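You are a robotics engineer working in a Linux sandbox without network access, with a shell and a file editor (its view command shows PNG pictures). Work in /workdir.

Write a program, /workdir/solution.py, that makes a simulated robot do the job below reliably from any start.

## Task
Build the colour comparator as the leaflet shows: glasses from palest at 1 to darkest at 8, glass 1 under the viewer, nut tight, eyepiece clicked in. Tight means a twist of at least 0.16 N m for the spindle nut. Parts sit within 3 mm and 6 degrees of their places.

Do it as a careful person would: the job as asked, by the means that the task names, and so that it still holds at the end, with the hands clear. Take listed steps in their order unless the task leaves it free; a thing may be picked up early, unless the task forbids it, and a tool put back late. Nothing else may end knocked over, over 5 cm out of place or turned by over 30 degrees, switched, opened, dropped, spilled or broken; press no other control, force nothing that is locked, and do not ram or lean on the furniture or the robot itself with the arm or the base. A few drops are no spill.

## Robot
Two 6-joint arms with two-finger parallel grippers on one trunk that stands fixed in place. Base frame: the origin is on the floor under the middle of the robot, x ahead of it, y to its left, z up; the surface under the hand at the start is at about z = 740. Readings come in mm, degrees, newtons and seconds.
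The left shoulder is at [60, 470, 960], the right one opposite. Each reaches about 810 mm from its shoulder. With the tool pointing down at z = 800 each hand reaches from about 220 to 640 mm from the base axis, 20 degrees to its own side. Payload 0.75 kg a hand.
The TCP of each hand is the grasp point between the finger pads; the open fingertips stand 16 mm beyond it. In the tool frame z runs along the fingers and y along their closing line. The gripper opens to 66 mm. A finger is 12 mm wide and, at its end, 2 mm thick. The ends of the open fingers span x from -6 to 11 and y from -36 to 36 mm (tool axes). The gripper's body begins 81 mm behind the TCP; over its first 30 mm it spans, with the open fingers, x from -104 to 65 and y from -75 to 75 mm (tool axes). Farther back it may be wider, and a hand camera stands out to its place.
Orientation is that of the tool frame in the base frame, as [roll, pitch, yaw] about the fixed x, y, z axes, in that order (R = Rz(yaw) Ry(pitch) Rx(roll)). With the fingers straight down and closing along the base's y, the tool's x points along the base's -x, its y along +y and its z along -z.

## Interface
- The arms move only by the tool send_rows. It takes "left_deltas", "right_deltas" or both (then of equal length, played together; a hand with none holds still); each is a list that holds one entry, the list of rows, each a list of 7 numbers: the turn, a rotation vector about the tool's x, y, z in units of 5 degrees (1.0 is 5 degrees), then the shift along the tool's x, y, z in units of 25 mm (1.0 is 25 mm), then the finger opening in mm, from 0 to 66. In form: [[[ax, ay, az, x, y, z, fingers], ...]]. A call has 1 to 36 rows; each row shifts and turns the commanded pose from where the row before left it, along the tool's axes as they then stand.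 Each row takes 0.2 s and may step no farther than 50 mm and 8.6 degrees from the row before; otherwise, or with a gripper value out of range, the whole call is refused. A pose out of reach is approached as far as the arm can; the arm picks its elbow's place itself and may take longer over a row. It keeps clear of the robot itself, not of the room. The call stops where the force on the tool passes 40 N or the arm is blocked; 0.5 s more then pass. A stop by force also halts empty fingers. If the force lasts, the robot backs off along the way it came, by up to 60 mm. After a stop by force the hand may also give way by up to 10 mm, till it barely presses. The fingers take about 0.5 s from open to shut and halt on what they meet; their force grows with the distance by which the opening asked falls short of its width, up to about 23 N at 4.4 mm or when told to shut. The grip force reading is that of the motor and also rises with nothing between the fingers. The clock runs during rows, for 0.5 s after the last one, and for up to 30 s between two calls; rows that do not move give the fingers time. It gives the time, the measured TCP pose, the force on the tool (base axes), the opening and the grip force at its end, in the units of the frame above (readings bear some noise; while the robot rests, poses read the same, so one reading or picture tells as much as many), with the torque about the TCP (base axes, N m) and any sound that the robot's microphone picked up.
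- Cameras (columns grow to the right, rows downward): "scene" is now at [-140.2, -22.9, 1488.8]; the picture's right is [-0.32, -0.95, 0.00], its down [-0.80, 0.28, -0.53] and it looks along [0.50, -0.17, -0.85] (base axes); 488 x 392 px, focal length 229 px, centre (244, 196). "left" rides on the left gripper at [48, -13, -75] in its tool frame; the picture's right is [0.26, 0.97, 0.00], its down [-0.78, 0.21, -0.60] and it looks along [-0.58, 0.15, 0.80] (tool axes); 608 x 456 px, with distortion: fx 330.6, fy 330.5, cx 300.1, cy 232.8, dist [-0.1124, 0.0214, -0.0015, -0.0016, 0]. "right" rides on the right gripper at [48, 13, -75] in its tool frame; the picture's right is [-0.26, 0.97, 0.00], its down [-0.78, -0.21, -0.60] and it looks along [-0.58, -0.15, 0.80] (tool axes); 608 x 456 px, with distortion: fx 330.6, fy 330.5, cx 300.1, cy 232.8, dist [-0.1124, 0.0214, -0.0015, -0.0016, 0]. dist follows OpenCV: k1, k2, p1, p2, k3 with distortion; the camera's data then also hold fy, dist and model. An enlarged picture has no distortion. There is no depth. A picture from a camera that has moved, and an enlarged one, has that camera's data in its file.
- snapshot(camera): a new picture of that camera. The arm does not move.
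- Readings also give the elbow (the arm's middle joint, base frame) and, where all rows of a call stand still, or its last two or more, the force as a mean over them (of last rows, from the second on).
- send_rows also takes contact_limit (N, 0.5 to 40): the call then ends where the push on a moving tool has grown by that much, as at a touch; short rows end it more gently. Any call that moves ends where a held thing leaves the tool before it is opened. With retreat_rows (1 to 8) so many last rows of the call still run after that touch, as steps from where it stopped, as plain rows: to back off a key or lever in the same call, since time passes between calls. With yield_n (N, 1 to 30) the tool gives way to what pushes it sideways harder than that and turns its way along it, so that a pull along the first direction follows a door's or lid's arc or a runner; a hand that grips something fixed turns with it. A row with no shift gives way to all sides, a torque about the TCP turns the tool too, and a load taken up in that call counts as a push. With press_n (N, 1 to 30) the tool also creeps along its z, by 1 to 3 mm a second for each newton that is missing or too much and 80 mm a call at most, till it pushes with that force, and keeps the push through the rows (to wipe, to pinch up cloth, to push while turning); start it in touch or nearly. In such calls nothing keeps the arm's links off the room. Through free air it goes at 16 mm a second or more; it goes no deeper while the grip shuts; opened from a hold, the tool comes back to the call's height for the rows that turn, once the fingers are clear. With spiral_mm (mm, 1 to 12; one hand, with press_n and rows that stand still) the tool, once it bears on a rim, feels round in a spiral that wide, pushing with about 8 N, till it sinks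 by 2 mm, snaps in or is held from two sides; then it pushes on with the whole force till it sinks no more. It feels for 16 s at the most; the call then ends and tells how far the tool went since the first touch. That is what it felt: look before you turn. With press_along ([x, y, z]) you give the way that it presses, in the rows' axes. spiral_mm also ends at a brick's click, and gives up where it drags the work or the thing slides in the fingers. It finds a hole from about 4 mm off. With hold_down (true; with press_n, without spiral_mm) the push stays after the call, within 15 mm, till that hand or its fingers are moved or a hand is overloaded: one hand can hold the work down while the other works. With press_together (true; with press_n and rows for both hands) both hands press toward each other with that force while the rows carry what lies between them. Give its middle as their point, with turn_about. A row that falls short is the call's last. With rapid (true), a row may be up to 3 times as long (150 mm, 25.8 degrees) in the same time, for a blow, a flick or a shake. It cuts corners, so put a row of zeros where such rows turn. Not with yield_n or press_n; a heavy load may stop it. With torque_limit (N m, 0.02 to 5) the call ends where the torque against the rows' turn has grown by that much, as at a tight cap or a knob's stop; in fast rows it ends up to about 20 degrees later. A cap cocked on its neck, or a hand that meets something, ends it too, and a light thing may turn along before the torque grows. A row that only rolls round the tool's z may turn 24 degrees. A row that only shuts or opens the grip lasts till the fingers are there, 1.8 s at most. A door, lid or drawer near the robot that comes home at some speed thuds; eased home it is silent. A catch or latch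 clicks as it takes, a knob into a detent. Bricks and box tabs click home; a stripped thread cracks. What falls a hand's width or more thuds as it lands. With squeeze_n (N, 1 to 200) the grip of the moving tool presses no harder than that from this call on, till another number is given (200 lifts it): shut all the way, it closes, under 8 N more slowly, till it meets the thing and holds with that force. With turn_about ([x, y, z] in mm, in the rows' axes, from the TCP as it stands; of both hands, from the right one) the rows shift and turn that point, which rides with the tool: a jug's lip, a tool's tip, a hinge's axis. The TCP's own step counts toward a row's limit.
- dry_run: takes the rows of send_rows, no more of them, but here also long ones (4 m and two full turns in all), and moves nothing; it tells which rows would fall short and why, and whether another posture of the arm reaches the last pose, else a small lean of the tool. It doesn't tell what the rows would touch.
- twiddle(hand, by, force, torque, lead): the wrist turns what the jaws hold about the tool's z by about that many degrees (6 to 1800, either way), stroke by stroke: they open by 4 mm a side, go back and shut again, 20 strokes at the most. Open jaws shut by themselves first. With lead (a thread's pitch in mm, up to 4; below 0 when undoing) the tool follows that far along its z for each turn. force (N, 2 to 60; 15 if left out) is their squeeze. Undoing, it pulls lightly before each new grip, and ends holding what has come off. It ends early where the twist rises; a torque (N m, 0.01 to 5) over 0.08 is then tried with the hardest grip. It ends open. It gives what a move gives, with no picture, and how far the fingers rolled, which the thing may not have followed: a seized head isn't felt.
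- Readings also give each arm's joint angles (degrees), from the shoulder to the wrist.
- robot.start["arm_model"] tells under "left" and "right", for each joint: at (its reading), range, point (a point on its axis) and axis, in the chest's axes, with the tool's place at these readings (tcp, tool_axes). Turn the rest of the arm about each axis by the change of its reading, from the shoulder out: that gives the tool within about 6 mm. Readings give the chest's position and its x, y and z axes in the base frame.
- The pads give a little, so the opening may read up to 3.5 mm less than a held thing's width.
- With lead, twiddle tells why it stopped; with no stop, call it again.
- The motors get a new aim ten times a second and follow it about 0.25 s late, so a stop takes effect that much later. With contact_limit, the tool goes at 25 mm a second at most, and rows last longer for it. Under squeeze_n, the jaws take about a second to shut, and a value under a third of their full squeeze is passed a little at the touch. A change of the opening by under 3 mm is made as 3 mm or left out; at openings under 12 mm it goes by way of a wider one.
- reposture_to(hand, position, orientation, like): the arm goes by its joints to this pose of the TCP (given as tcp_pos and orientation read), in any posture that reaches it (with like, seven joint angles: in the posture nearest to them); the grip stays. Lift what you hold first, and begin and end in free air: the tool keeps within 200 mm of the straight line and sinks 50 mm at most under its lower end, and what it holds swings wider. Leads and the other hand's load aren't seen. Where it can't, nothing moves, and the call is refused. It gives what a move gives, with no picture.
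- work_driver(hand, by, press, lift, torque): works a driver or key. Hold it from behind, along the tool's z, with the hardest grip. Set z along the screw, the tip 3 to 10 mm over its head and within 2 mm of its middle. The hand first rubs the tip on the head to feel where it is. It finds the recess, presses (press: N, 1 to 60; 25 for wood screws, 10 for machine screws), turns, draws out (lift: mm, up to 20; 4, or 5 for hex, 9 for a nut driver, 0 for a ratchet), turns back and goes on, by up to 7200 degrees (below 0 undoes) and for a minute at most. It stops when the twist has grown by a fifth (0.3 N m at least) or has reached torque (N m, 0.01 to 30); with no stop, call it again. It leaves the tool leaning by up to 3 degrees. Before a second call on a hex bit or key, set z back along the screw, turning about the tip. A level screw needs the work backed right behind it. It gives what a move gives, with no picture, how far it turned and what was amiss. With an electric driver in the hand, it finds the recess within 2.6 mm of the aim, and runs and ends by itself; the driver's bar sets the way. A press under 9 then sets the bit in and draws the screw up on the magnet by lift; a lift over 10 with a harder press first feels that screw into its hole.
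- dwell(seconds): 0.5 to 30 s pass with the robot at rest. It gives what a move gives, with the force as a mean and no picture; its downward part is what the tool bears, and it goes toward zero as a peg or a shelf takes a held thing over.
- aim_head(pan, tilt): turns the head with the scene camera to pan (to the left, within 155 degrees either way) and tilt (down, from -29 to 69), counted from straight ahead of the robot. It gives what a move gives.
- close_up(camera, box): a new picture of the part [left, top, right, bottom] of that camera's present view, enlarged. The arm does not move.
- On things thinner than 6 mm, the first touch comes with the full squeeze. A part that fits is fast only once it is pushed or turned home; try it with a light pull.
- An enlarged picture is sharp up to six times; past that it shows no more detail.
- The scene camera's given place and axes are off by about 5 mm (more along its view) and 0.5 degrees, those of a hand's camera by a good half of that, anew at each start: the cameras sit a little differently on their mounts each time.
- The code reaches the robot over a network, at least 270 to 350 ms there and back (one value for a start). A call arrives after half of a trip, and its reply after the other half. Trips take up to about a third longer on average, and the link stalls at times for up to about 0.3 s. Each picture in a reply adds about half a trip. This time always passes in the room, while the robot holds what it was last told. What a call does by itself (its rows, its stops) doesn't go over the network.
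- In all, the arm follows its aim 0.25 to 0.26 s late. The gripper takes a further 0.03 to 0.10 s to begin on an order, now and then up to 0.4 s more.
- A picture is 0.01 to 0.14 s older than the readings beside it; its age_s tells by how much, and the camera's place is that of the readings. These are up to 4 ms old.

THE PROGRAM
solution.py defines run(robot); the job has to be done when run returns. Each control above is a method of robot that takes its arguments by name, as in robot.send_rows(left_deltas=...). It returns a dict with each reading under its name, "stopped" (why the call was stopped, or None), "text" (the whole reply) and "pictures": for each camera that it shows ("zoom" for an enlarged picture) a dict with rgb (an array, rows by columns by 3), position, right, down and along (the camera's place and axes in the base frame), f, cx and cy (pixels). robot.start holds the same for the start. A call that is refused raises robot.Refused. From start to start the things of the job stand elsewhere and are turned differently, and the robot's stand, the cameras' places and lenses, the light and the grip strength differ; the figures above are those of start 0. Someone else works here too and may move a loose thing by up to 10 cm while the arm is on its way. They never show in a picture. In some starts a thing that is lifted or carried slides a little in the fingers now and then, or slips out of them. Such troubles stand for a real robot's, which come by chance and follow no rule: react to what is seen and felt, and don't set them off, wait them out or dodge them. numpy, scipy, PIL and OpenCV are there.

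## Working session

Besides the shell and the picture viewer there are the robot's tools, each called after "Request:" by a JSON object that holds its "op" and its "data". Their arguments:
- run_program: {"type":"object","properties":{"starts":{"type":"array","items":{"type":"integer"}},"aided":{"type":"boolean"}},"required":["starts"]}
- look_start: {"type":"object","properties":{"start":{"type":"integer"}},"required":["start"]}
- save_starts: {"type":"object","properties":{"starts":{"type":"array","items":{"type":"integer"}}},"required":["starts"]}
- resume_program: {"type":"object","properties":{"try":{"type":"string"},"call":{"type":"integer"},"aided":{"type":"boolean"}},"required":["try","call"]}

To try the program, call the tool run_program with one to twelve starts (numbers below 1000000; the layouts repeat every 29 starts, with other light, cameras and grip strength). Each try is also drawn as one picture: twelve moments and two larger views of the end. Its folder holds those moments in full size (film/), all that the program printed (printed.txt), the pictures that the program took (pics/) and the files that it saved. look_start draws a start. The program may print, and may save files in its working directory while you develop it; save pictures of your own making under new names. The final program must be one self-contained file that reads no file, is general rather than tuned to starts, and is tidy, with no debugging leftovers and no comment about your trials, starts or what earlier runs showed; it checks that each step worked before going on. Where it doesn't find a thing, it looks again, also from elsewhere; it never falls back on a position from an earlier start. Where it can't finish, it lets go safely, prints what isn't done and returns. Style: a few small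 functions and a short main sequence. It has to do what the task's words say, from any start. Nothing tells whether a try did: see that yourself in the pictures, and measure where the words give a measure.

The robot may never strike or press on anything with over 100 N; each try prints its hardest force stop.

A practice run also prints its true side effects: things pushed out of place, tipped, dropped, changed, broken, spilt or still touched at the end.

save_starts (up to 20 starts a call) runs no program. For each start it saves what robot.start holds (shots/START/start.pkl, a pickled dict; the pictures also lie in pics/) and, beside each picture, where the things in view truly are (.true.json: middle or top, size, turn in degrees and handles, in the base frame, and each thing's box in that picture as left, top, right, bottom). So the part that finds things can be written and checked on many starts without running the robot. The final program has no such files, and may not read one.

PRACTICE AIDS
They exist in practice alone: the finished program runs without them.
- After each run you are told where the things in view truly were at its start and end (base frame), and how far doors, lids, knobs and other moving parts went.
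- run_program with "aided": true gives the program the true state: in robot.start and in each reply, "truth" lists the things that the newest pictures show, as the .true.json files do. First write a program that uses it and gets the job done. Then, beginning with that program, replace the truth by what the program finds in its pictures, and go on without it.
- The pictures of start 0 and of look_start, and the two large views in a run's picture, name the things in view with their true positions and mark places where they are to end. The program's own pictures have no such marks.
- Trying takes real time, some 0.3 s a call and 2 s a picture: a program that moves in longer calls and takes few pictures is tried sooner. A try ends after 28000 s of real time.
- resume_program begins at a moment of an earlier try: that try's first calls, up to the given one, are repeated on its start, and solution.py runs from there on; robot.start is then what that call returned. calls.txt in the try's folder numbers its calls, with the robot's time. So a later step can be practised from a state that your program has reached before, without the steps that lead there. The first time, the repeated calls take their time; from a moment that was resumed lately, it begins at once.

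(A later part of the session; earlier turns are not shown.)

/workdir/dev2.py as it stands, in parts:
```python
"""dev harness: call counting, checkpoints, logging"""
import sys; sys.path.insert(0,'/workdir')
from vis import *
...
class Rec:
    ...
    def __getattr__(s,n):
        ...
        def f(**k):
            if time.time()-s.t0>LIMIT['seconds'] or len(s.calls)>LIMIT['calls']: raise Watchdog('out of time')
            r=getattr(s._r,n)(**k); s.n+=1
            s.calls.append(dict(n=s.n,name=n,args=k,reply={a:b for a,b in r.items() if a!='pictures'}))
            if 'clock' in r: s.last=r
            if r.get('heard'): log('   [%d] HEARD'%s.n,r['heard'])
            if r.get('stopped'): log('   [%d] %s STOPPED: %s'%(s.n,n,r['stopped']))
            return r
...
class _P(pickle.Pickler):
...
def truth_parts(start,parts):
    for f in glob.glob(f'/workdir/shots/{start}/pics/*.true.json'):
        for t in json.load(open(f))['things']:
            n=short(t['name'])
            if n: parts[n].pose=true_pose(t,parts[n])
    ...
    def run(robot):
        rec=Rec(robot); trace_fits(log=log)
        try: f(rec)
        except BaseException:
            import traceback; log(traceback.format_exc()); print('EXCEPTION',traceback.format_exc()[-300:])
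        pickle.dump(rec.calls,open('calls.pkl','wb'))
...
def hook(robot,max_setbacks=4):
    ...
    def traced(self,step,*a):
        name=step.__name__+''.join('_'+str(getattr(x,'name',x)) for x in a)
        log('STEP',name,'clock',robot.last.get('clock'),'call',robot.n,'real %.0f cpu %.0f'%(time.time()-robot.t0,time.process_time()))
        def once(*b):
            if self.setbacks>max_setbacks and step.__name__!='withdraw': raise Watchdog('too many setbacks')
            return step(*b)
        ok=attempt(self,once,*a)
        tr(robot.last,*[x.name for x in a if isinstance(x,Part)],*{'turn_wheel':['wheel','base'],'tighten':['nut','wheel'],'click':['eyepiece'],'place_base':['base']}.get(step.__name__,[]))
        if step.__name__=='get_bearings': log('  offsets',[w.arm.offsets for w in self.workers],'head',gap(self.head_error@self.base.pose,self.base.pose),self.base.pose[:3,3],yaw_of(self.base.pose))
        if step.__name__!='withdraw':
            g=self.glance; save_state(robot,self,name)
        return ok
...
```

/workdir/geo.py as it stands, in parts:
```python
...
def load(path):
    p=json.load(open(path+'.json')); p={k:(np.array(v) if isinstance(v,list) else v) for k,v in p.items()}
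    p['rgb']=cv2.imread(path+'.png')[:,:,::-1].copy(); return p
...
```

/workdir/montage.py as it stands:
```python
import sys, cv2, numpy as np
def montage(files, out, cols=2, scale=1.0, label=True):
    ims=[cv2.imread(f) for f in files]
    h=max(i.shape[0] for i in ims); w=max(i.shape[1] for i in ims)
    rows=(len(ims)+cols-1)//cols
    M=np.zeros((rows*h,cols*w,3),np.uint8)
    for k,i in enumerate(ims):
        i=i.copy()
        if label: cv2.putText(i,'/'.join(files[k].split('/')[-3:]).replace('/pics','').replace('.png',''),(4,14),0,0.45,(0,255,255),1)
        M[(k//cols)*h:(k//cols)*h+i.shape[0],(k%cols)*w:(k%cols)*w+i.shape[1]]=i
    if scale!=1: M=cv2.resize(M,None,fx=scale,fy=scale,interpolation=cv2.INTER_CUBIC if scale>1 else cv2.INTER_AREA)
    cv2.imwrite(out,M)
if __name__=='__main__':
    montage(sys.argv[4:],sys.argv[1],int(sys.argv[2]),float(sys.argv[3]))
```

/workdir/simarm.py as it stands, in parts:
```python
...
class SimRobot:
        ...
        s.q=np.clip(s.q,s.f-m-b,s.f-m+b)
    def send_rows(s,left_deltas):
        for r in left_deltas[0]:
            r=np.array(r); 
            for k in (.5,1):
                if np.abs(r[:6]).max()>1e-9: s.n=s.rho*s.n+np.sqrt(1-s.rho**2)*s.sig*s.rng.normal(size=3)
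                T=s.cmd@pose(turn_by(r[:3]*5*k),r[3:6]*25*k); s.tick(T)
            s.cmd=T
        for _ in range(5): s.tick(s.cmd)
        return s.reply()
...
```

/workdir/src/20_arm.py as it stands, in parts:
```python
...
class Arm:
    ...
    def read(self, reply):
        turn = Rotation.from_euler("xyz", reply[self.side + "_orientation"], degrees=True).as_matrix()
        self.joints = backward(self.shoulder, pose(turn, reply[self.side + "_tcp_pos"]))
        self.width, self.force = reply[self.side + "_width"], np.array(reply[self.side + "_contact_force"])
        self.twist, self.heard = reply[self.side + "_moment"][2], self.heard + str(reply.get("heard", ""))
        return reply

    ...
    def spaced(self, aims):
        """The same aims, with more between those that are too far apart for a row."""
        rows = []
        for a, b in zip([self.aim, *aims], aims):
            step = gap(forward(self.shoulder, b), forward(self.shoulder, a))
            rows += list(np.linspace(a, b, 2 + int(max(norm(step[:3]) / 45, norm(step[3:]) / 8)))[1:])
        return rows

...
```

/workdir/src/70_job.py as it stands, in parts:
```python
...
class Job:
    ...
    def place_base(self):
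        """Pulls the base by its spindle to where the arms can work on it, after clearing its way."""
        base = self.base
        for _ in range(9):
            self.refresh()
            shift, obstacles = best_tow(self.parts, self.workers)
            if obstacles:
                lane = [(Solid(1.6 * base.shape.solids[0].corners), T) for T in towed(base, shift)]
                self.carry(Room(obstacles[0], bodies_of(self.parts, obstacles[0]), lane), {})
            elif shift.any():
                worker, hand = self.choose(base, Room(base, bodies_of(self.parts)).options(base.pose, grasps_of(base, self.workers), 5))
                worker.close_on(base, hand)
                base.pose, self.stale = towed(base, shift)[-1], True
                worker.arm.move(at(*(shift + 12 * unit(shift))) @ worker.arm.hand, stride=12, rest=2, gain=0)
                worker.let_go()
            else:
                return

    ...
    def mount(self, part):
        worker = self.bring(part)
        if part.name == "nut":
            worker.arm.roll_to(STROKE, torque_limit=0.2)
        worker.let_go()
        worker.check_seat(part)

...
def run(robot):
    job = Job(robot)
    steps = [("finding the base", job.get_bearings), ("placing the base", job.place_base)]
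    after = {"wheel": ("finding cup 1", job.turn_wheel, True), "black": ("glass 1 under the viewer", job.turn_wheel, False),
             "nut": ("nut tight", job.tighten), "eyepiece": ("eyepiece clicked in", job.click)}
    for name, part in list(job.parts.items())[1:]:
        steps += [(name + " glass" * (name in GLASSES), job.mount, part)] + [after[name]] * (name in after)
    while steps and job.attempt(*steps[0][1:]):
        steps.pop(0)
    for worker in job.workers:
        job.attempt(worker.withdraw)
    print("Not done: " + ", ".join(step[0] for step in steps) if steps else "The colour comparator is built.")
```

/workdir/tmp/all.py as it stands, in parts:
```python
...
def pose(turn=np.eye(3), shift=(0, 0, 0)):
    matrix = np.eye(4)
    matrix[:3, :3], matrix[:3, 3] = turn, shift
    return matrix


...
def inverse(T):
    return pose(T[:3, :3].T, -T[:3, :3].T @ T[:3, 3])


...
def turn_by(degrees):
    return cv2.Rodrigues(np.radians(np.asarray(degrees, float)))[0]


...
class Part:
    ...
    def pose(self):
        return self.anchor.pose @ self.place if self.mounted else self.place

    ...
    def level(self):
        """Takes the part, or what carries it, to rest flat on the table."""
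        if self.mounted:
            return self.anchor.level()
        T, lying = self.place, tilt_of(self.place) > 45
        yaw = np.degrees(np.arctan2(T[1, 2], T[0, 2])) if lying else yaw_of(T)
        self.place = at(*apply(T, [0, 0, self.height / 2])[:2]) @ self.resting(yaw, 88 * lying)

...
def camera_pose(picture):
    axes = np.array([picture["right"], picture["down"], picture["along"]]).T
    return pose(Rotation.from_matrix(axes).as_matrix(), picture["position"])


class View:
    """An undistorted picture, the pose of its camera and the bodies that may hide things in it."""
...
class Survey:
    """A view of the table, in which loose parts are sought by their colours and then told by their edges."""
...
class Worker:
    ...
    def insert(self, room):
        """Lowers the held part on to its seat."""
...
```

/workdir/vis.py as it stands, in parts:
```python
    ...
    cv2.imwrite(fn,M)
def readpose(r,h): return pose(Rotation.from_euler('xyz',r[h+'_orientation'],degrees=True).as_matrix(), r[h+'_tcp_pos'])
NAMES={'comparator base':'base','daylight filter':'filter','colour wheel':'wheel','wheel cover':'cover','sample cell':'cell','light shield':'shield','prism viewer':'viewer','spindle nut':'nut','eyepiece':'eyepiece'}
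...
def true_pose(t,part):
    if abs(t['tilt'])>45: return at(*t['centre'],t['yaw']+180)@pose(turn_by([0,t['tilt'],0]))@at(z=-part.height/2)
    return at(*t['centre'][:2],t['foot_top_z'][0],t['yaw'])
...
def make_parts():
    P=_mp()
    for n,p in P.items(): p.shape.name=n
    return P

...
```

```bash
cd /workdir && python - <<'E'
s=open('src/70_job.py').read()
s=s.replace('''        steps += [(name + " glass" * (name in GLASSES), job.mount, part)] + [after[name]] * (name in after)
''','''        steps.append((name + " glass" * (name in GLASSES), job.mount, part))
        if name in after:
            steps.append(after[name])
''')
open('src/70_job.py','w').write(s)
E
cat > mock.py <<'E'
"""offline smoke test: ideal arms, fits that always agree; usage: mock.py start [chance of a random stop per call]"""
import sys; sys.path.insert(0,'/workdir')
from dev2 import *
import vis,inspect
s=int(sys.argv[1]); chance=float(sys.argv[2]) if sys.argv[2:] else 0; rng=np.random.default_rng(s)
start=pickle.load(open(f'/workdir/shots/{s}/start.pkl','rb')); T0=make_parts(); truth_parts(s,T0)
mos,tru=pickle.load(open(f'/workdir/tmp/mos{min(s,11)}.pkl','rb'))[:2]
if s<12:
    for n,t in tru.items(): T0[n].pose=true_pose(t,T0[n])
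class Mock:
    class Refused(Exception): pass
    def __init__(m):
        m.start=start; m.T={h:readpose(start,h) for h in('left','right')}; m.w=dict(left=66,right=66); m.clock=0; m.strokes=0; m.n=0
    def reply(m,**k):
        r=dict(stopped=None,text='',clock=m.clock); m.clock+=1; m.n+=1
        for h,T in m.T.items():
            r[h+'_tcp_pos']=T[:3,3].tolist(); r[h+'_orientation']=Rotation.from_matrix(T[:3,:3]).as_euler('xyz',degrees=True).tolist()
            r[h+'_width']=m.w[h]; r[h+'_contact_force']=[0,0,0]; r[h+'_moment']=[0,0,0.3*(m.strokes>8)]
        r.update(k); return r
    def send_rows(m,**k):
        h='left' if 'left_deltas' in k else 'right'; rows=k[h+'_deltas'][0]; json.dumps(k); assert 1<=len(rows)<=36
        for r in rows:
            assert norm(r[:3])*5<=8.6 and norm(r[3:6])*25<=50 and 0<=r[6]<=66,r
            m.T[h]=m.T[h]@pose(turn_by(np.array(r[:3])*5),np.array(r[3:6])*25); m.clock+=.2
        frames={f.function:f.frame.f_locals for f in inspect.stack(0)}
        if r[6]>0: m.w[h]=r[6]
        elif 'close_on' in frames: m.w[h]=2*frames['close_on']['part'].radius-1
        elif 'tighten' in frames: m.w[h]=27
        m.strokes+='torque_limit' in k
        if rng.random()<chance: return m.reply(stopped='a random stop')
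        return m.reply(**({'heard':'snap'} if 'click' in frames and 'bear' in frames else {}))
    def aim_head(m,**k): return m.reply()
    def snapshot(m,camera): return m.reply(pictures={camera:start['pictures'][camera]})
    def close_up(m,camera,box):
        json.dumps(box); p=dict(start['pictures'][camera])
        if camera!='scene':
            C=m.T[camera]@inverse(readpose(start,camera))@camera_pose(p); p.update(position=C[:3,3],right=C[:3,0],down=C[:3,1],along=C[:3,2])
        return m.reply(pictures={'zoom':p})
vis.SAG=vis.SAG*0; vis.FRICTION=vis.FRICTION*0; vis.STIFFNESS=vis.STIFFNESS*np.inf
View.fit=lambda v,shape,T,spread:(T,1.0,np.eye(6))
vis.overview=lambda robot: mos
Survey.find=lambda v,part: (part.level() or part.pose) if part.pose is not None else T0[part.name].pose
cups=[3]; vis.tabbed_cup=lambda v,w: cups.pop() if cups else 0
lines=[]; vis.log=lambda *a: lines.append(' '.join(map(str,a)))
m=Mock(); vis.run(m); print(s,'calls',m.n,'clock %.0f'%m.clock,'cpu %.0f'%time.process_time()); open('/workdir/tmp/mock.txt','w').write('\n'.join(lines))
E
timeout 280 python mock.py 3 2>&1 | tail -20 & timeout 280 python mock.py 9 0.01 2>&1 | tail -30; wait
```

```text
              ~~~~~~~^^^
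  File "/workdir/src/70_job.py", line 242, in run
    while steps and job.attempt(*steps[0][1:]):
                    ~~~~~~~~~~~^^^^^^^^^^^^^^^
  File "/workdir/src/70_job.py", line 20, in attempt
    step(*arguments)
    ~~~~^^^^^^^^^^^^
  File "/workdir/src/70_job.py", line 177, in tighten
    if (not arm.roll_to(STROKE, torque_limit=0.1) or arm.twist > 0.2) and cinch(arm):
            ~~~~~~~~~~~^^^^^^^^^^^^^^^^^^^^^^^^^^
  File "/workdir/src/20_arm.py", line 151, in roll_to
    return not self.send(self.spaced([np.r_[self.aim[:5], angle]]), **options)["stopped"]
               ~~~~~~~~~^^^^^^^^^^^^^^^^^^^^^^^^^^^^^^^^^^^^^^^^^^^^^^^^^^^^^^
  File "/workdir/src/20_arm.py", line 84, in send
    reply = self.read(self.robot.send_rows(**{self.side + "_deltas": [rows]}, **options))
                      ~~~~~~~~~~~~~~~~~~~~^^^^^^^^^^^^^^^^^^^^^^^^^^^^^^^^^^^^^^^^^^^^^^
  File "/workdir/mock.py", line 23, in send_rows
    assert norm(r[:3])*5<=8.6 and norm(r[3:6])*25<=50 and 0<=r[6]<=66,r
           ^^^^^^^^^^^^^^^^^^^^^^^^^^^^^^^^^^^^^^^^^^^^^^^^^^^^^^^^^^
AssertionError: [8.605772972092126e-17, -1.0969075265265754e-16, 4.500000000001153, 0.0, 0.0, 0.0, 0.0]
Trouble: a random stop.
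Trouble: a random stop.
Trouble: a random stop.
Trouble: a random stop.
Traceback (most recent call last):
  File "/workdir/mock.py", line 45, in <module>
    m=Mock(); vis.run(m); print(s,'calls',m.n,'clock %.0f'%m.clock,'cpu %.0f'%time.process_time()); open('/workdir/tmp/mock.txt','w').write('\n'.join(lines))
              ~~~~~~~^^^
  File "/workdir/src/70_job.py", line 242, in run
    while steps and job.attempt(*steps[0][1:]):
                    ~~~~~~~~~~~^^^^^^^^^^^^^^^
  File "/workdir/src/70_job.py", line 20, in attempt
    step(*arguments)
    ~~~~^^^^^^^^^^^^
  File "/workdir/src/70_job.py", line 177, in tighten
    if (not arm.roll_to(STROKE, torque_limit=0.1) or arm.twist > 0.2) and cinch(arm):
            ~~~~~~~~~~~^^^^^^^^^^^^^^^^^^^^^^^^^^
  File "/workdir/src/20_arm.py", line 151, in roll_to
    return not self.send(self.spaced([np.r_[self.aim[:5], angle]]), **options)["stopped"]
               ~~~~~~~~~^^^^^^^^^^^^^^^^^^^^^^^^^^^^^^^^^^^^^^^^^^^^^^^^^^^^^^
  File "/workdir/src/20_arm.py", line 84, in send
    reply = self.read(self.robot.send_rows(**{self.side + "_deltas": [rows]}, **options))
                      ~~~~~~~~~~~~~~~~~~~~^^^^^^^^^^^^^^^^^^^^^^^^^^^^^^^^^^^^^^^^^^^^^^
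  File "/workdir/mock.py", line 23, in send_rows
    assert norm(r[:3])*5<=8.6 and norm(r[3:6])*25<=50 and 0<=r[6]<=66,r
           ^^^^^^^^^^^^^^^^^^^^^^^^^^^^^^^^^^^^^^^^^^^^^^^^^^^^^^^^^^
AssertionError: [8.658216294406162e-17, -9.178867463817113e-18, 4.500000000001333, 0.0, 0.0, 0.0, 0.0]
```

```bash
cd /workdir && sed -i 's|int(max(norm(step\[:3\]) / 45, norm(step\[3:\]) / 8))|int(max(norm(step[:3]) / 45, norm(step[3:]) / 8, abs(b - a)[5] / 8))|' src/20_arm.py && (timeout 280 python mock.py 3 2>&1 | tail -8 & timeout 280 python mock.py 9 0.01 2>&1 | tail -18; wait; timeout 280 python mock.py 10 2>&1 | tail -8 & timeout 280 python mock.py 6 0.03 2>&1 | tail -28| sort | uniq -c; wait)
```

```text
The colour comparator is built.
3 calls 613 clock 1114 cpu 13
Trouble: a random stop.
Trouble: a random stop.
Trouble: a random stop.
Trouble: a random stop.
Trouble: a random stop.
Trouble: a random stop.
Trouble: a random stop.
The colour comparator is built.
9 calls 828 clock 1598 cpu 25
      1 6 calls 737 clock 1446 cpu 20
      1 Not done: shield, viewer, eyepiece, eyepiece clicked in
     14 Trouble: a random stop.
Trouble: neither hand can bring the black.
Trouble: neither hand can bring the black.
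Trouble: neither hand can bring the black.
Trouble: neither hand can bring the black.
Trouble: neither hand can bring the black.
Trouble: neither hand can bring the black.
Not done: black glass, glass 1 under the viewer, cover, nut, nut tight, cell, shield, viewer, eyepiece, eyepiece clicked in
10 calls 384 clock 694 cpu 37
```

Request:
{"op": "run_program", "data": {"starts": [1,2,3], "aided": true}}

```text
start 1: the program ran to its end; ended at 1257 s after 744 calls; force stops 0; side effects: none; picture: runs/034_start1/film.png
truly, at the start (base frame, mm): comparator base middle [444.0, 11.0, 792.0], turned 89.0 degrees; daylight filter middle [440.0, -152.0, 746.0], turned 25.0 degrees; colour wheel middle [527.0, 246.0, 750.0], turned -175.0 degrees; cream glass standard middle [372.0, 164.0, 747.0], turned -149.0 degrees; yellow glass standard middle [312.0, 360.0, 747.0], turned -99.0 degrees; orange glass standard middle [271.0, 254.0, 747.0], turned -15.0 degrees; red glass standard middle [284.0, 428.0, 747.0], turned 145.0 degrees; brown glass standard middle [409.0, 284.0, 747.0], turned -82.0 degrees; black glass standard middle [392.0, 354.0, 747.0], turned -176.0 degrees; wheel cover middle [507.0, -302.0, 748.0], turned 127.0 degrees; sample cell middle [286.0, 38.0, 777.0], turned 94.0 degrees; light shield middle [556.0, -156.0, 775.0], turned 128.0 degrees; prism viewer middle [318.0, -224.0, 753.0], turned 13.0 degrees; spindle nut middle [265.0, -117.0, 748.0], turned -99.0 degrees; eyepiece middle [369.0, -350.0, 754.0], turned -111.0 degrees; colour comparator leaflet middle [748.0, -58.0, 873.0], turned -85.0 degrees
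truly, at the end (base frame, mm): comparator base middle [405.0, 2.0, 792.0], turned 71.0 degrees; colour wheel middle [393.0, -35.0, 795.0], turned 71.0 degrees; cream glass standard middle [431.0, -17.0, 796.0], turned -118.0 degrees; yellow glass standard middle [433.0, -49.0, 796.0], turned -41.0 degrees; gold glass standard middle [412.0, -73.0, 796.0], turned 167.0 degrees; orange glass standard middle [379.0, -75.0, 796.0], turned 26.0 degrees; red glass standard middle [355.0, -54.0, 796.0], turned -41.0 degrees; brown glass standard middle [353.0, -22.0, 796.0], turned -156.0 degrees; black glass standard middle [374.0, 2.0, 796.0], turned 38.0 degrees; wheel cover middle [393.0, -36.0, 812.0], turned 167.0 degrees; light shield middle [423.0, 52.0, 810.0], turned 157.0 degrees; prism viewer middle [421.0, 42.0, 848.0], turned 75.0 degrees; spindle nut middle [393.0, -36.0, 828.0], turned -62.0 degrees; eyepiece middle [420.0, 36.0, 871.0], turned -73.0 degrees; red-capped vial middle [360.0, -895.0, 756.0], turned -86.0 degrees; blue-capped vial middle [285.0, -895.0, 756.0], turned -86.0 degrees
Trouble: the brown is not where it was.
Trouble: the eyepiece does not go in.
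The colour comparator is built.

start 2: the program ran to its end; ended at 1356 s after 760 calls; force stops 0; side effects: none; picture: runs/034_start2/film.png
truly, at the start (base frame, mm): comparator base middle [539.0, -58.0, 792.0], turned -180.0 degrees; daylight filter middle [364.0, -286.0, 746.0], turned -45.0 degrees; colour wheel middle [649.0, 115.0, 750.0], turned -167.0 degrees; white glass standard middle [533.0, 70.0, 747.0], turned -178.0 degrees; cream glass standard middle [385.0, 157.0, 747.0], turned 167.0 degrees; yellow glass standard middle [291.0, 126.0, 747.0], turned -86.0 degrees; gold glass standard middle [519.0, 253.0, 747.0], turned -133.0 degrees; orange glass standard middle [391.0, 48.0, 747.0], turned 93.0 degrees; red glass standard middle [470.0, 77.0, 747.0], turned -161.0 degrees; brown glass standard middle [511.0, 151.0, 747.0], turned 169.0 degrees; black glass standard middle [403.0, 218.0, 747.0], turned 113.0 degrees; wheel cover middle [559.0, -377.0, 748.0], turned 169.0 degrees; sample cell middle [486.0, -206.0, 777.0], turned 146.0 degrees; light shield middle [436.0, -283.0, 775.0], turned 131.0 degrees; prism viewer middle [334.0, -381.0, 753.0], turned -23.0 degrees; spindle nut middle [336.0, -203.0, 748.0], turned -147.0 degrees
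truly, at the end (base frame, mm): comparator base middle [403.0, -76.0, 792.0], turned 157.0 degrees; colour wheel middle [440.0, -91.0, 795.0], turned 157.0 degrees; white glass standard middle [402.0, -75.0, 796.0], turned 177.0 degrees; cream glass standard middle [424.0, -52.0, 796.0], turned 100.0 degrees; yellow glass standard middle [456.0, -53.0, 796.0], turned -122.0 degrees; gold glass standard middle [479.0, -75.0, 796.0], turned 102.0 degrees; orange glass standard middle [479.0, -107.0, 796.0], turned 101.0 degrees; red glass standard middle [456.0, -130.0, 796.0], turned 146.0 degrees; brown glass standard middle [424.0, -129.0, 796.0], turned 101.0 degrees; black glass standard middle [402.0, -107.0, 796.0], turned 148.0 degrees; wheel cover middle [440.0, -91.0, 812.0], turned 146.0 degrees; sample cell middle [355.0, -55.0, 800.0], turned 138.0 degrees; light shield middle [355.0, -56.0, 810.0], turned 138.0 degrees; prism viewer middle [372.0, -245.0, 753.0], turned -1.0 degrees; eyepiece middle [307.0, -491.0, 754.0], turned -130.0 degrees
Trouble: stopped in row 9 (right hand): the held thing left the tool; the commanded pose is now the measured one.
Trouble: the filter does not sit right.
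Trouble: the viewer does not go in.
Trouble: the viewer does not go in.
EXCEPTION     ~~~~^^^^^^^^^^^^
  File "/workdir/dev2.py", line 64, in once
    if self.setbacks>max_setbacks and step.__name__!='withdraw': raise Watchdog('too many setbacks')
                                                                 ^^^^^^^^^^^^^^^^^^^^^^^^^^^^^^^^^^^
dev2.Watchdog: too many setbacks

start 3: the program ran to its end; ended at 762 s after 485 calls; force stops 0; side effects: none; picture: runs/034_start3/film.png
truly, at the start (base frame, mm): comparator base middle [508.0, -32.0, 792.0], turned -106.0 degrees; daylight filter middle [366.0, 119.0, 746.0], turned -74.0 degrees; colour wheel middle [526.0, 234.0, 750.0], turned 94.0 degrees; white glass standard middle [407.0, 186.0, 747.0], turned -178.0 degrees; cream glass standard middle [567.0, 114.0, 747.0], turned -77.0 degrees; yellow glass standard middle [325.0, 242.0, 747.0], turned 32.0 degrees; gold glass standard middle [256.0, 131.0, 747.0], turned 103.0 degrees; orange glass standard middle [297.0, 198.0, 747.0], turned -49.0 degrees; red glass standard middle [333.0, 315.0, 747.0], turned 22.0 degrees; brown glass standard middle [476.0, 374.0, 747.0], turned -106.0 degrees; black glass standard middle [437.0, 305.0, 747.0], turned -171.0 degrees; wheel cover middle [566.0, -344.0, 748.0], turned -98.0 degrees; sample cell middle [491.0, -211.0, 777.0], turned -140.0 degrees; light shield middle [354.0, -205.0, 775.0], turned -100.0 degrees; prism viewer middle [315.0, -455.0, 753.0], turned -115.0 degrees; spindle nut middle [269.0, -29.0, 748.0], turned -73.0 degrees
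truly, at the end (base frame, mm): comparator base middle [419.0, -16.0, 792.0], turned -69.0 degrees; daylight filter middle [420.0, -19.0, 776.0], turned -54.0 degrees; colour wheel middle [405.0, 20.0, 795.0], turned -76.0 degrees; white glass standard middle [414.0, -20.0, 796.0], turned 129.0 degrees; cream glass standard middle [383.0, -15.0, 796.0], turned -80.0 degrees; yellow glass standard middle [363.0, 11.0, 796.0], turned 2.0 degrees; orange glass standard middle [394.0, 62.0, 796.0], turned -67.0 degrees; red glass standard middle [426.0, 57.0, 796.0], turned 26.0 degrees; brown glass standard middle [445.0, 31.0, 796.0], turned -75.0 degrees; black glass standard middle [321.0, -69.0, 747.0], turned -46.0 degrees; wheel cover middle [566.0, -344.0, 748.0], turned -98.0 degrees; sample cell middle [491.0, -211.0, 777.0], turned -140.0 degrees; light shield middle [354.0, -205.0, 775.0], turned -100.0 degrees; prism viewer middle [315.0, -455.0, 753.0], turned -115.0 degrees; spindle nut middle [269.0, -29.0, 748.0], turned -73.0 degrees; eyepiece middle [424.0, -465.0, 754.0], turned 24.0 degrees
Trouble: stopped in row 12 (left hand): the held thing left the tool; the commanded pose is now the measured one.
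Trouble: the base is not where it was.
Trouble: the black does not sit right.
Trouble: the wheel is not where it was.
EXCEPTION     ~~~~^^^^^^^^^^^^
  File "/workdir/dev2.py", line 64, in once
    if self.setbacks>max_setbacks and step.__name__!='withdraw': raise Watchdog('too many setbacks')
                                                                 ^^^^^^^^^^^^^^^^^^^^^^^^^^^^^^^^^^^
dev2.Watchdog: too many setbacks
```

```bash
cd /workdir && cat > show.sh <<'E'
#!/bin/sh
# brief log of a run
grep -v "^     lower\|^       \|^   find\|^  fit\|^CHECK" runs/$1/out.txt | cut -c1-170
E
chmod +x show.sh; ./show.sh 034_start1 | grep -v "^   truth.*tilt 0" | head -120
```

```text
STEP get_bearings clock 0.0 call 0 real 0 cpu 0
  offsets [array([-0.33, -0.14,  0.21,  1.22, -1.09,  1.14]), array([-0.11,  0.12,  0.09,  2.04,  0.19,  2.54])] head [-8.23  0.43 -3.57  0.07  0.09  0.47] [447.6   13.83
STEP place_base clock 85.6 call 39 real 117 cpu 8
  tow [-60   0] cost 10.7, staying inf []
  tow [0 0] cost 5.2, staying 5.2 []
STEP mount_filter clock 125.0 call 74 real 185 cpu 22
  glance []
  route filter right (12, 0) cost 0.2 + 0.1 None
  seat filter [-0.09 -0.12 -0.2 ] tilt 1.1 yaw -75.0
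STEP mount_wheel clock 173.8 call 103 real 256 cpu 24
  glance []
  route wheel left (12, 0) cost 0.1 + 0.2 None
  seat wheel [ 0.08 -0.32 -0.27] tilt 0.3 yaw 75.4
STEP turn_wheel_True clock 219.7 call 136 real 337 cpu 27
  seat wheel [ 0.04 -0.21  0.15] tilt 0.2 yaw 75.6
  tab [28  0  0  0  0  0  0  0]
  seat wheel [-0.22 -0.13 -0.07] tilt 0.2 yaw -1.8
  tab [25  0  0  0  0  0  0  0]
  seat wheel [ 0.27 -0.38  0.22] tilt 0.2 yaw 0.4
  tab [27  0  0  0  0  0  0  0]
STEP mount_white clock 274.8 call 172 real 411 cpu 33
  glance []
  route white left (12, 0) cost 0.3 + 0.1 None
  seat white [-0.18 -0.03  0.4 ] tilt 0.3 yaw 0.0
STEP mount_cream clock 322.5 call 202 real 481 cpu 34
  glance []
  route cream left (12, 0) cost 0.2 + 0.5 None
  seat cream [0.13 0.36 0.26] tilt 0.1 yaw -45.0
STEP mount_yellow clock 363.9 call 231 real 546 cpu 35
  glance []
  route yellow left (24, 0) cost 1.1 + 0.5 None
  seat yellow [-0.15  0.23  0.39] tilt 0.2 yaw -15.0
STEP mount_gold clock 406.9 call 259 real 608 cpu 37
  glance []
  route gold right (24, 0) cost 0.6 + 0.6 None
  seat gold [-0.45  0.06 -0.04] tilt 0.7 yaw -105.0
STEP mount_orange clock 448.6 call 288 real 673 cpu 38
  glance []
  route orange left (24, 0) cost 1.0 + 0.7 None
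  seat orange [ 0.14  0.21 -0.4 ] tilt 0.4 yaw -30.0
STEP mount_red clock 492.0 call 317 real 735 cpu 40
  glance []
  route red left (-12, 0) cost 0.1 + 0.8 None
  seat red [-0.32  0.43 -0.15] tilt 1.3 yaw 105.0
STEP mount_brown clock 537.0 call 348 real 801 cpu 41
  glance []
  route brown left (12, 0) cost 0.2 + 0.1 None
TROUBLE the brown is not where it was
  route brown left (0, 0) cost 0.0 + 0.6 None
  seat brown [-0.25 -0.1  -0.21] tilt 0.7 yaw -150.0
STEP mount_black clock 603.7 call 395 real 892 cpu 47
  glance []
  route black left (0, 0) cost 0.0 + 0.2 None
  seat black [-0.19 -0.11 -0.5 ] tilt 0.6 yaw 150.0
STEP turn_wheel_False clock 649.4 call 425 real 978 cpu 49
  seat wheel [-0.28 -0.18 -0.  ] tilt 0.2 yaw 4.0
  seat wheel [-0.05  0.04  0.27] tilt 0.3 yaw -0.0
STEP mount_cover clock 684.9 call 444 real 1031 cpu 52
  glance []
  route cover right (0, 0) cost 0.0 + 0.0 None
  seat cover [ 0.04 -0.12 -1.18] tilt 0.0 yaw -30.0
STEP mount_nut clock 725.6 call 470 real 1104 cpu 55
  glance []
  route nut right (0, 0) cost 0.0 + 0.0 None
  seat nut [-0.57  0.07 -2.37] tilt 0.7 yaw -75.0
STEP tighten clock 765.6 call 496 real 1176 cpu 57
  glance []
  stroke [-0.29 -1.42  2.63] [3.9 5.2 2.4]
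  stroke [1.82 0.67 5.96] [-10.3 -14.1  -3.2]
  stroke [-0.38  0.37  3.68] [0.6 1.  0.2]
  stroke [ 0.16 -0.13 -0.55] [-11.8 -16.4  -0.9]
  stroke [-0.44  0.17  0.36] [6.2 8.2 0.6]
  stroke [-0.03 -0.03  0.07] [2.7 3.6 0.4]
  stroke [-0.73 -0.83 -2.34] [6.2 7.8 2.5]
   [545] send_rows STOPPED: stopped in row 11 (right hand): the torque grew by the amount asked; the commanded pose is now the measured one
  cinch [0.2  0.21 0.28 0.29]
  seat nut [-0.01  0.21 -0.39] tilt 1.3 yaw 0.0
STEP mount_cell clock 950.6 call 554 real 1563 cpu 59
  glance []
  route cell left (0, 0) cost 0.0 + 0.0 None
  seat cell [ 0.21 -0.24 -0.05] tilt 0.2 yaw -75.0
STEP mount_shield clock 993.9 call 586 real 1636 cpu 62
  glance []
  route shield right (24, 0) cost 0.5 + 2.5 None
  seat shield [ 1.02 -1.36 -1.19] tilt 0.0 yaw -45.0
STEP mount_viewer clock 1039.0 call 617 real 1697 cpu 65
  glance []
  route viewer right (24, 0) cost 2.1 + 0.6 None
  seat viewer [ 0.54 -0.58 -1.17] tilt 0.1 yaw 0.4
STEP mount_eyepiece clock 1084.4 call 647 real 1768 cpu 67
  glance []
  route eyepiece right (-48, 0) cost 2.4 + 2.1 None
TROUBLE the eyepiece does not go in
  route eyepiece right (-48, 0) cost 4.4 + 3.6 None
  seat eyepiece [0.16 0.46 0.37] tilt 0.3 yaw -45.0
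STEP click clock 1222.1 call 725 real 2041 cpu 76
  press 8 [ 4.8 -5.3 16.4] [ 0.23 -0.12  0.69] 
   [736] HEARD snap
  press 15 [-8.8 11.4 15.2] [ 0.22 -0.13 -0.  ] snap
  seat eyepiece [ 0.01  0.04 -0.59] tilt 0.4 yaw -45.0
STEP withdraw clock 1247.3 call 740 real 2083 cpu 77
STEP withdraw clock 1247.3 call 740 real 2083 cpu 77
```

```bash
cd /workdir && awk '/STEP mount_viewer/,0' runs/034_start1/out.txt | grep -v "^       \|^   find" | cut -c1-150 | head -120; grep "truth base\|truth wheel" runs/034_start1/out.txt
```

```text
STEP mount_viewer clock 1039.0 call 617 real 1697 cpu 65
  glance []
  route viewer right (24, 0) cost 2.1 + 0.6 None
  fit107 viewer   share 0.70 n 141 inn [-1.5 -0.3  0.4 -0.1  0.  -0.2] sd [4.9 5.1 2.3 0.6 0.5 3. ] 0.1s
     lower 33.0 [-0.98 -0.19 -0.22  0.3   0.18  0.33] [1.7 2.8 4.9]
     lower 23.0 [-1.5  -1.1  -0.01 -0.05  0.33  0.09] [-0.7 -2.6  5.1]
     lower 8 [-2.51  0.64 -1.41  0.03  0.55  0.33] [-2.8 -3.4  5.1]
     lower 3 [ 0.18  0.68 -0.17  0.16 -0.36  0.17] [-2.7 -0.6  5. ]
     lower 0.3 [ 0.24  0.12 -0.59  0.03 -0.28  0.42] [-2.8 -1.1  4.7]
  fit108 viewer   share 0.70 n 175 inn [ 1.4  1.6 -0.3  0.2 -0.1  0.2] sd [0.6 1.2 1.  1.5 0.9 1.4] 0.5s
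  fit109 viewer   share 0.69 n 175 inn [ 1.5  1.6 -0.3  0.2 -0.3  0.2] sd [1.5 4.3 4.  7.6 2.8 2.8] 0.5s
  fit110 base     share 1.00 n 15 inn [-0.2  0.3  0.1  0.  -0.  -0.2] sd [4.7 4.9 3.3 0.6 0.5 3. ] 0.2s
     lower 12 [ 0.85  0.09 -0.16 -0.04 -0.3   0.19] [15.1 20.8 -3. ]
     lower 8 [ 0.24 -0.75 -0.33  0.41 -0.15 -0.12] [14.5 19.2 -2.9]
     lower 5 [ 1.47  0.81  3.71  0.91 -0.58 -0.06] [0.1 0.8 2.2]
     lower 2.5 [ 0.07  0.14  0.88  0.43 -0.07  0.1 ] [-5.5 -6.8  0.3]
     lower 0.5 [-0.21 -0.77  0.57  0.36  0.05 -0.06] [4.1 6.1 3.4]
     lower 3 [-0.29 -0.77 -0.33  0.29  0.16  0.07] [0.4 1.7 2.8]
     lower 0.5 [ 0.64  0.09  1.48  0.59 -0.22  0.03] [1.7 2.6 3.7]
     lower -1.5 [ 0.86  0.08  2.29  0.69 -0.25  0.03] [5.7 6.2 8.1]
     lower 3 [-1.14 -1.19 -2.63  0.24  0.36  0.13] [-5.9 -7.8  0.4]
     lower -1.5 [-0.51 -0.6   1.08  0.4   0.2   0.38] [ 0.6 -0.3  7.8]
  fit111 base     share 1.00 n 43 inn [ 0.1 -0.4  0.4  0.  -0.   0. ] sd [4.5 4.4 2.4 0.4 0.5 3. ] 0.3s
  fit112 viewer   share 0.80 n 143 inn [ 0.7  0.3 -1.2 -0.1 -0.   0.4] sd [1.5 1.5 3.  2.5 2.5 3. ] 0.5s
  seat viewer [ 0.54 -0.58 -1.17] tilt 0.1 yaw 0.4
   truth viewer [420.0, 43.0, 848.0] yaw 72.0 tilt 0 [835.0, 861.0]
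CHECKPOINT mount_viewer call 647
STEP mount_eyepiece clock 1084.4 call 647 real 1768 cpu 67
  glance []
  route eyepiece right (-48, 0) cost 2.4 + 2.1 None
  fit113 eyepiece share 0.68 n 125 inn [-3.8 -1.4 -1.5 -0.   0.1  1.6] sd [4.6 4.4 1.5 0.9 0.9 3.1] 0.1s
     lower 38 [ 0.05 -0.71  0.32 -0.17  0.6  -0.82] [3.3 2.1 4.8]
     lower 28 [-1.01 -0.43 -0.28 -0.3   0.54 -0.28] [-0.2 -1.3  4.2]
     lower 8 [ 0.76 -0.86 -0.75 -0.02 -0.14  0.12] [0.7 0.5 3.7]
     lower 3 [ 0.07 -0.05 -1.33  0.19 -0.13  0.04] [-2.1 -2.7  4.3]
     lower 0.3 [-0.34 -0.05 -1.13  0.21 -0.06  0.07] [-3.7 -3.7  4.9]
  fit114 eyepiece share 0.69 n 74 inn [ 0.7  0.8 -0.3 -2.5 -1.4  1.3] sd [1.3 0.7 1.1 1.2 1.5 1.1] 0.2s
  fit115 eyepiece share 0.47 n 64 inn [ 1.5 -0.1  3.2 -1.3 -4.7  0.6] sd [5.2 1.2 4.  2.4 8.  2.1] 0.2s
  fit116 viewer   share 0.99 n 67 inn [ 0.9  1.4  0.1 -0.4 -0.2 -0.5] sd [4.3 4.4 2.3 0.6 0.5 3. ] 0.2s
     lower 12 [-2.8   0.33 -2.6  -0.64  0.02  0.46] [ -7.8 -19.    0.7]
     lower 8 [-1.59  1.83  1.74  0.16 -0.03  0.43] [ 2.9  8.3 -3.5]
     lower 5 [ 1.23  1.16 -0.42  0.31 -0.63  0.03] [0.7 3.  2.3]
     lower 2.5 [ 0.71  1.07  0.4   0.14 -0.32  0.21] [-2.4 -4.4  1.7]
     lower 0.5 [ 0.5  -0.23  0.6   0.35 -0.12 -0.27] [1.2 6.5 3.6]
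     lower 3 [-0.01 -0.12  1.51 -0.16  0.2   0.14] [ -7.1 -10.1   2.8]
     lower 0.5 [0.6  0.17 4.02 0.1  0.08 0.13] [-3.1 -7.5  4.6]
     lower -1.5 [ 0.9   0.37  5.92  0.57  0.06 -0.16] [ -6.4 -11.3   7. ]
     lower -1.5 [ 2.32  0.94  6.1   0.47 -0.44  0.16] [0.7 5.  9.4]
     lower -1.5 [ 3.13  1.59  6.32 -0.04 -0.01  0.1 ] [ -6.  -17.9   6.9]
TROUBLE the eyepiece does not go in
  fit117 eyepiece share 0.61 n 76 inn [-0.1  1.5  0.7 -1.4 -0.8  0.6] sd [0.8 1.2 1.1 1.5 1.2 1.1] 0.1s
  fit118 eyepiece share 0.76 n 71 inn [-1.2  3.5  0.   1.6  0.8 -1.7] sd [1.9 5.1 4.  7.7 3.2 2.2] 0.1s
     lower 12 [-1.62 -3.43 -6.18 -0.98  0.91 -0.6 ] [-17.7 -14.9   4.7]
     lower 5 [-0.99 -0.65 -3.27 -0.65  0.59 -0.02] [-16.5 -13.5   6.2]
     lower 0 [-0.26  0.59 -0.07 -0.32  0.29 -0.04] [-11.7 -10.4   5.5]
  route eyepiece right (-48, 0) cost 4.4 + 3.6 None
  fit119 eyepiece share 0.94 n 85 inn [-1.1  0.3  0.4  0.5 -0.1 -0. ] sd [4.4 4.4 2.3 0.9 0.9 3.1] 0.1s
     lower 38 [ 0.55 -1.52 -0.54 -0.9   0.69 -0.22] [-14.9 -11.5   4.4]
     lower 28 [ 0.85  0.48  2.02 -0.43  0.15  0.31] [-9.4 -8.2  4.8]
     lower 8 [-0.39 -0.53  2.6  -0.48  0.13  0.56] [-1.7 -1.9  4.5]
     lower 3 [-1.27  0.76 -0.47  0.16  0.41  0.28] [-4.3 -4.3  4.3]
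     lower 0.3 [-0.06 -0.28 -1.29  0.03  0.3  -0.08] [-8.7 -7.5  4.7]
  fit120 eyepiece share 0.71 n 80 inn [ 0.4 -0.8 -0.6 -0.4 -0.9  0.6] sd [0.7 1.2 1.1 1.5 1.2 1.1] 0.2s
  fit121 eyepiece share 0.53 n 66 inn [-2.   8.8 -0.2 12.1  2.2  0.1] sd [1.5 5.  4.  7.8 2.8 2.2] 0.3s
  fit122 viewer   share 0.90 n 117 inn [-0.  -0.8 -0.6 -0.1 -0.2  1.5] sd [4.3 4.3 1.9 0.5 0.6 3. ] 0.2s
     lower 12 [-2.04  0.81  1.4   0.06 -0.29  0.08] [-10.8  -7.3   1. ]
     lower 8 [-1.44  0.34 -0.34 -0.54  0.05 -0.21] [-13.1 -12.    0.6]
     lower 5 [-0.1   1.32 -0.14 -0.29 -0.18  0.09] [-14.3 -11.4   0.6]
     lower 2.5 [ 0.69  0.23  1.25 -0.51 -0.1   0.04] [-13.4 -12.1   0.2]
     lower 0.5 [ 0.78  0.24  3.05 -0.5  -0.17  0.17] [-5.8 -4.7  4. ]
     lower 3 [ 0.4   0.59  0.13 -0.74  0.39  0.63] [-13.6 -12.1   1.8]
     lower 0.5 [ 0.5   0.58  2.63 -0.7   0.19  0.71] [-10.3 -10.5   5. ]
     lower -1.5 [ 0.6   0.58  4.63 -0.63 -0.08  1.01] [-3.9 -5.3  7.7]
     lower -1.5 [ 2.28 -0.83  1.78 -0.7   0.53  0.76] [-10.1 -10.7   6.6]
  fit123 viewer   share 0.96 n 118 inn [0.6 0.1 0.  0.3 0.8 1.5] sd [4.3 4.2 1.3 0.5 0.5 3. ] 0.2s
  fit124 eyepiece share 0.92 n 72 inn [-0.4  0.3  0.4  0.1  0.2 -0. ] sd [1.5 1.5 3.  2.5 2.5 3. ] 0.5s
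  seat eyepiece [0.16 0.46 0.37] tilt 0.3 yaw -45.0
   truth eyepiece [420.0, 36.0, 872.0] yaw -73.0 tilt 0 [851.0, 892.0]
CHECKPOINT mount_eyepiece call 725
STEP click clock 1222.1 call 725 real 2041 cpu 76
  fit125 viewer   share 0.96 n 115 inn [ 0.   0.  -0.6  0.3 -0.1  0.2] sd [4.2 4.2 1.3 0.4 0.4 3. ] 0.2s
     lower 16 [ 0.34  0.32  3.69 -1.15 -1.05  0.14] [ 13.2 -15.8   1.6]
     lower 9 [-0.51 -0.99  2.95 -1.16 -0.75 -0.33] [ 3.3 -2.5  4.7]
     lower 4 [ 0.46 -0.01  0.9  -0.75 -0.86 -0.07] [ 3.8 -3.7  4.5]
     lower 1 [ 0.24 -0.02  0.69 -0.82 -0.8   0.09] [ 1.3 -0.3  5.8]
     lower -1 [ 0.13 -0.12  2.49 -0.82 -0.8   0.09] [-2.8  3.6  5.8]
  press 8 [ 4.8 -5.3 16.4] [ 0.23 -0.12  0.69] 
   [736] HEARD snap
  press 15 [-8.8 11.4 15.2] [ 0.22 -0.13 -0.  ] snap
  fit126 viewer   share 0.93 n 116 inn [ 0.2 -0.1 -0.1  0.1 -0.1  0.1] sd [4.2 4.2 1.2 0.4 0.4 3. ] 0.1s
  fit127 eyepiece share 0.86 n 83 inn [-0.   0.  -0.6 -0.1  0.4  0. ] sd [1.5 1.5 3.  2.5 2.5 3. ] 0.5s
  seat eyepiece [ 0.01  0.04 -0.59] tilt 0.4 yaw -45.0
   truth eyepiece [420.0, 36.0, 871.0] yaw -73.0 tilt 0 [850.0, 891.0]
CHECKPOINT click call 740
STEP withdraw clock 1247.3 call 740 real 2083 cpu 77
STEP withdraw clock 1247.3 call 740 real 2083 cpu 77
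   truth base [405.0, 1.0, 792.0] yaw 71.0 tilt 0 [740.0, 844.0]
   truth wheel [392.0, -37.0, 795.0] yaw 147.0 tilt 0 [785.0, 804.0]
   truth base [405.0, 1.0, 792.0] yaw 71.0 tilt 0 [740.0, 844.0]
   truth wheel [393.0, -36.0, 795.0] yaw 72.0 tilt 0 [785.0, 804.0]
   truth base [405.0, 1.0, 792.0] yaw 72.0 tilt 0 [740.0, 844.0]
   truth wheel [393.0, -36.0, 795.0] yaw 72.0 tilt 0 [785.0, 804.0]
   truth wheel [393.0, -35.0, 795.0] yaw 71.0 tilt 0 [785.0, 804.0]
```

```bash
cd /workdir/runs/034_start1 && python ../../montage.py ../../tmp/m.png 3 0.8 fit113.jpg fit114.jpg fit116.jpg fit118.jpg fit120.jpg fit124.jpg
```

```text
(no output)
```

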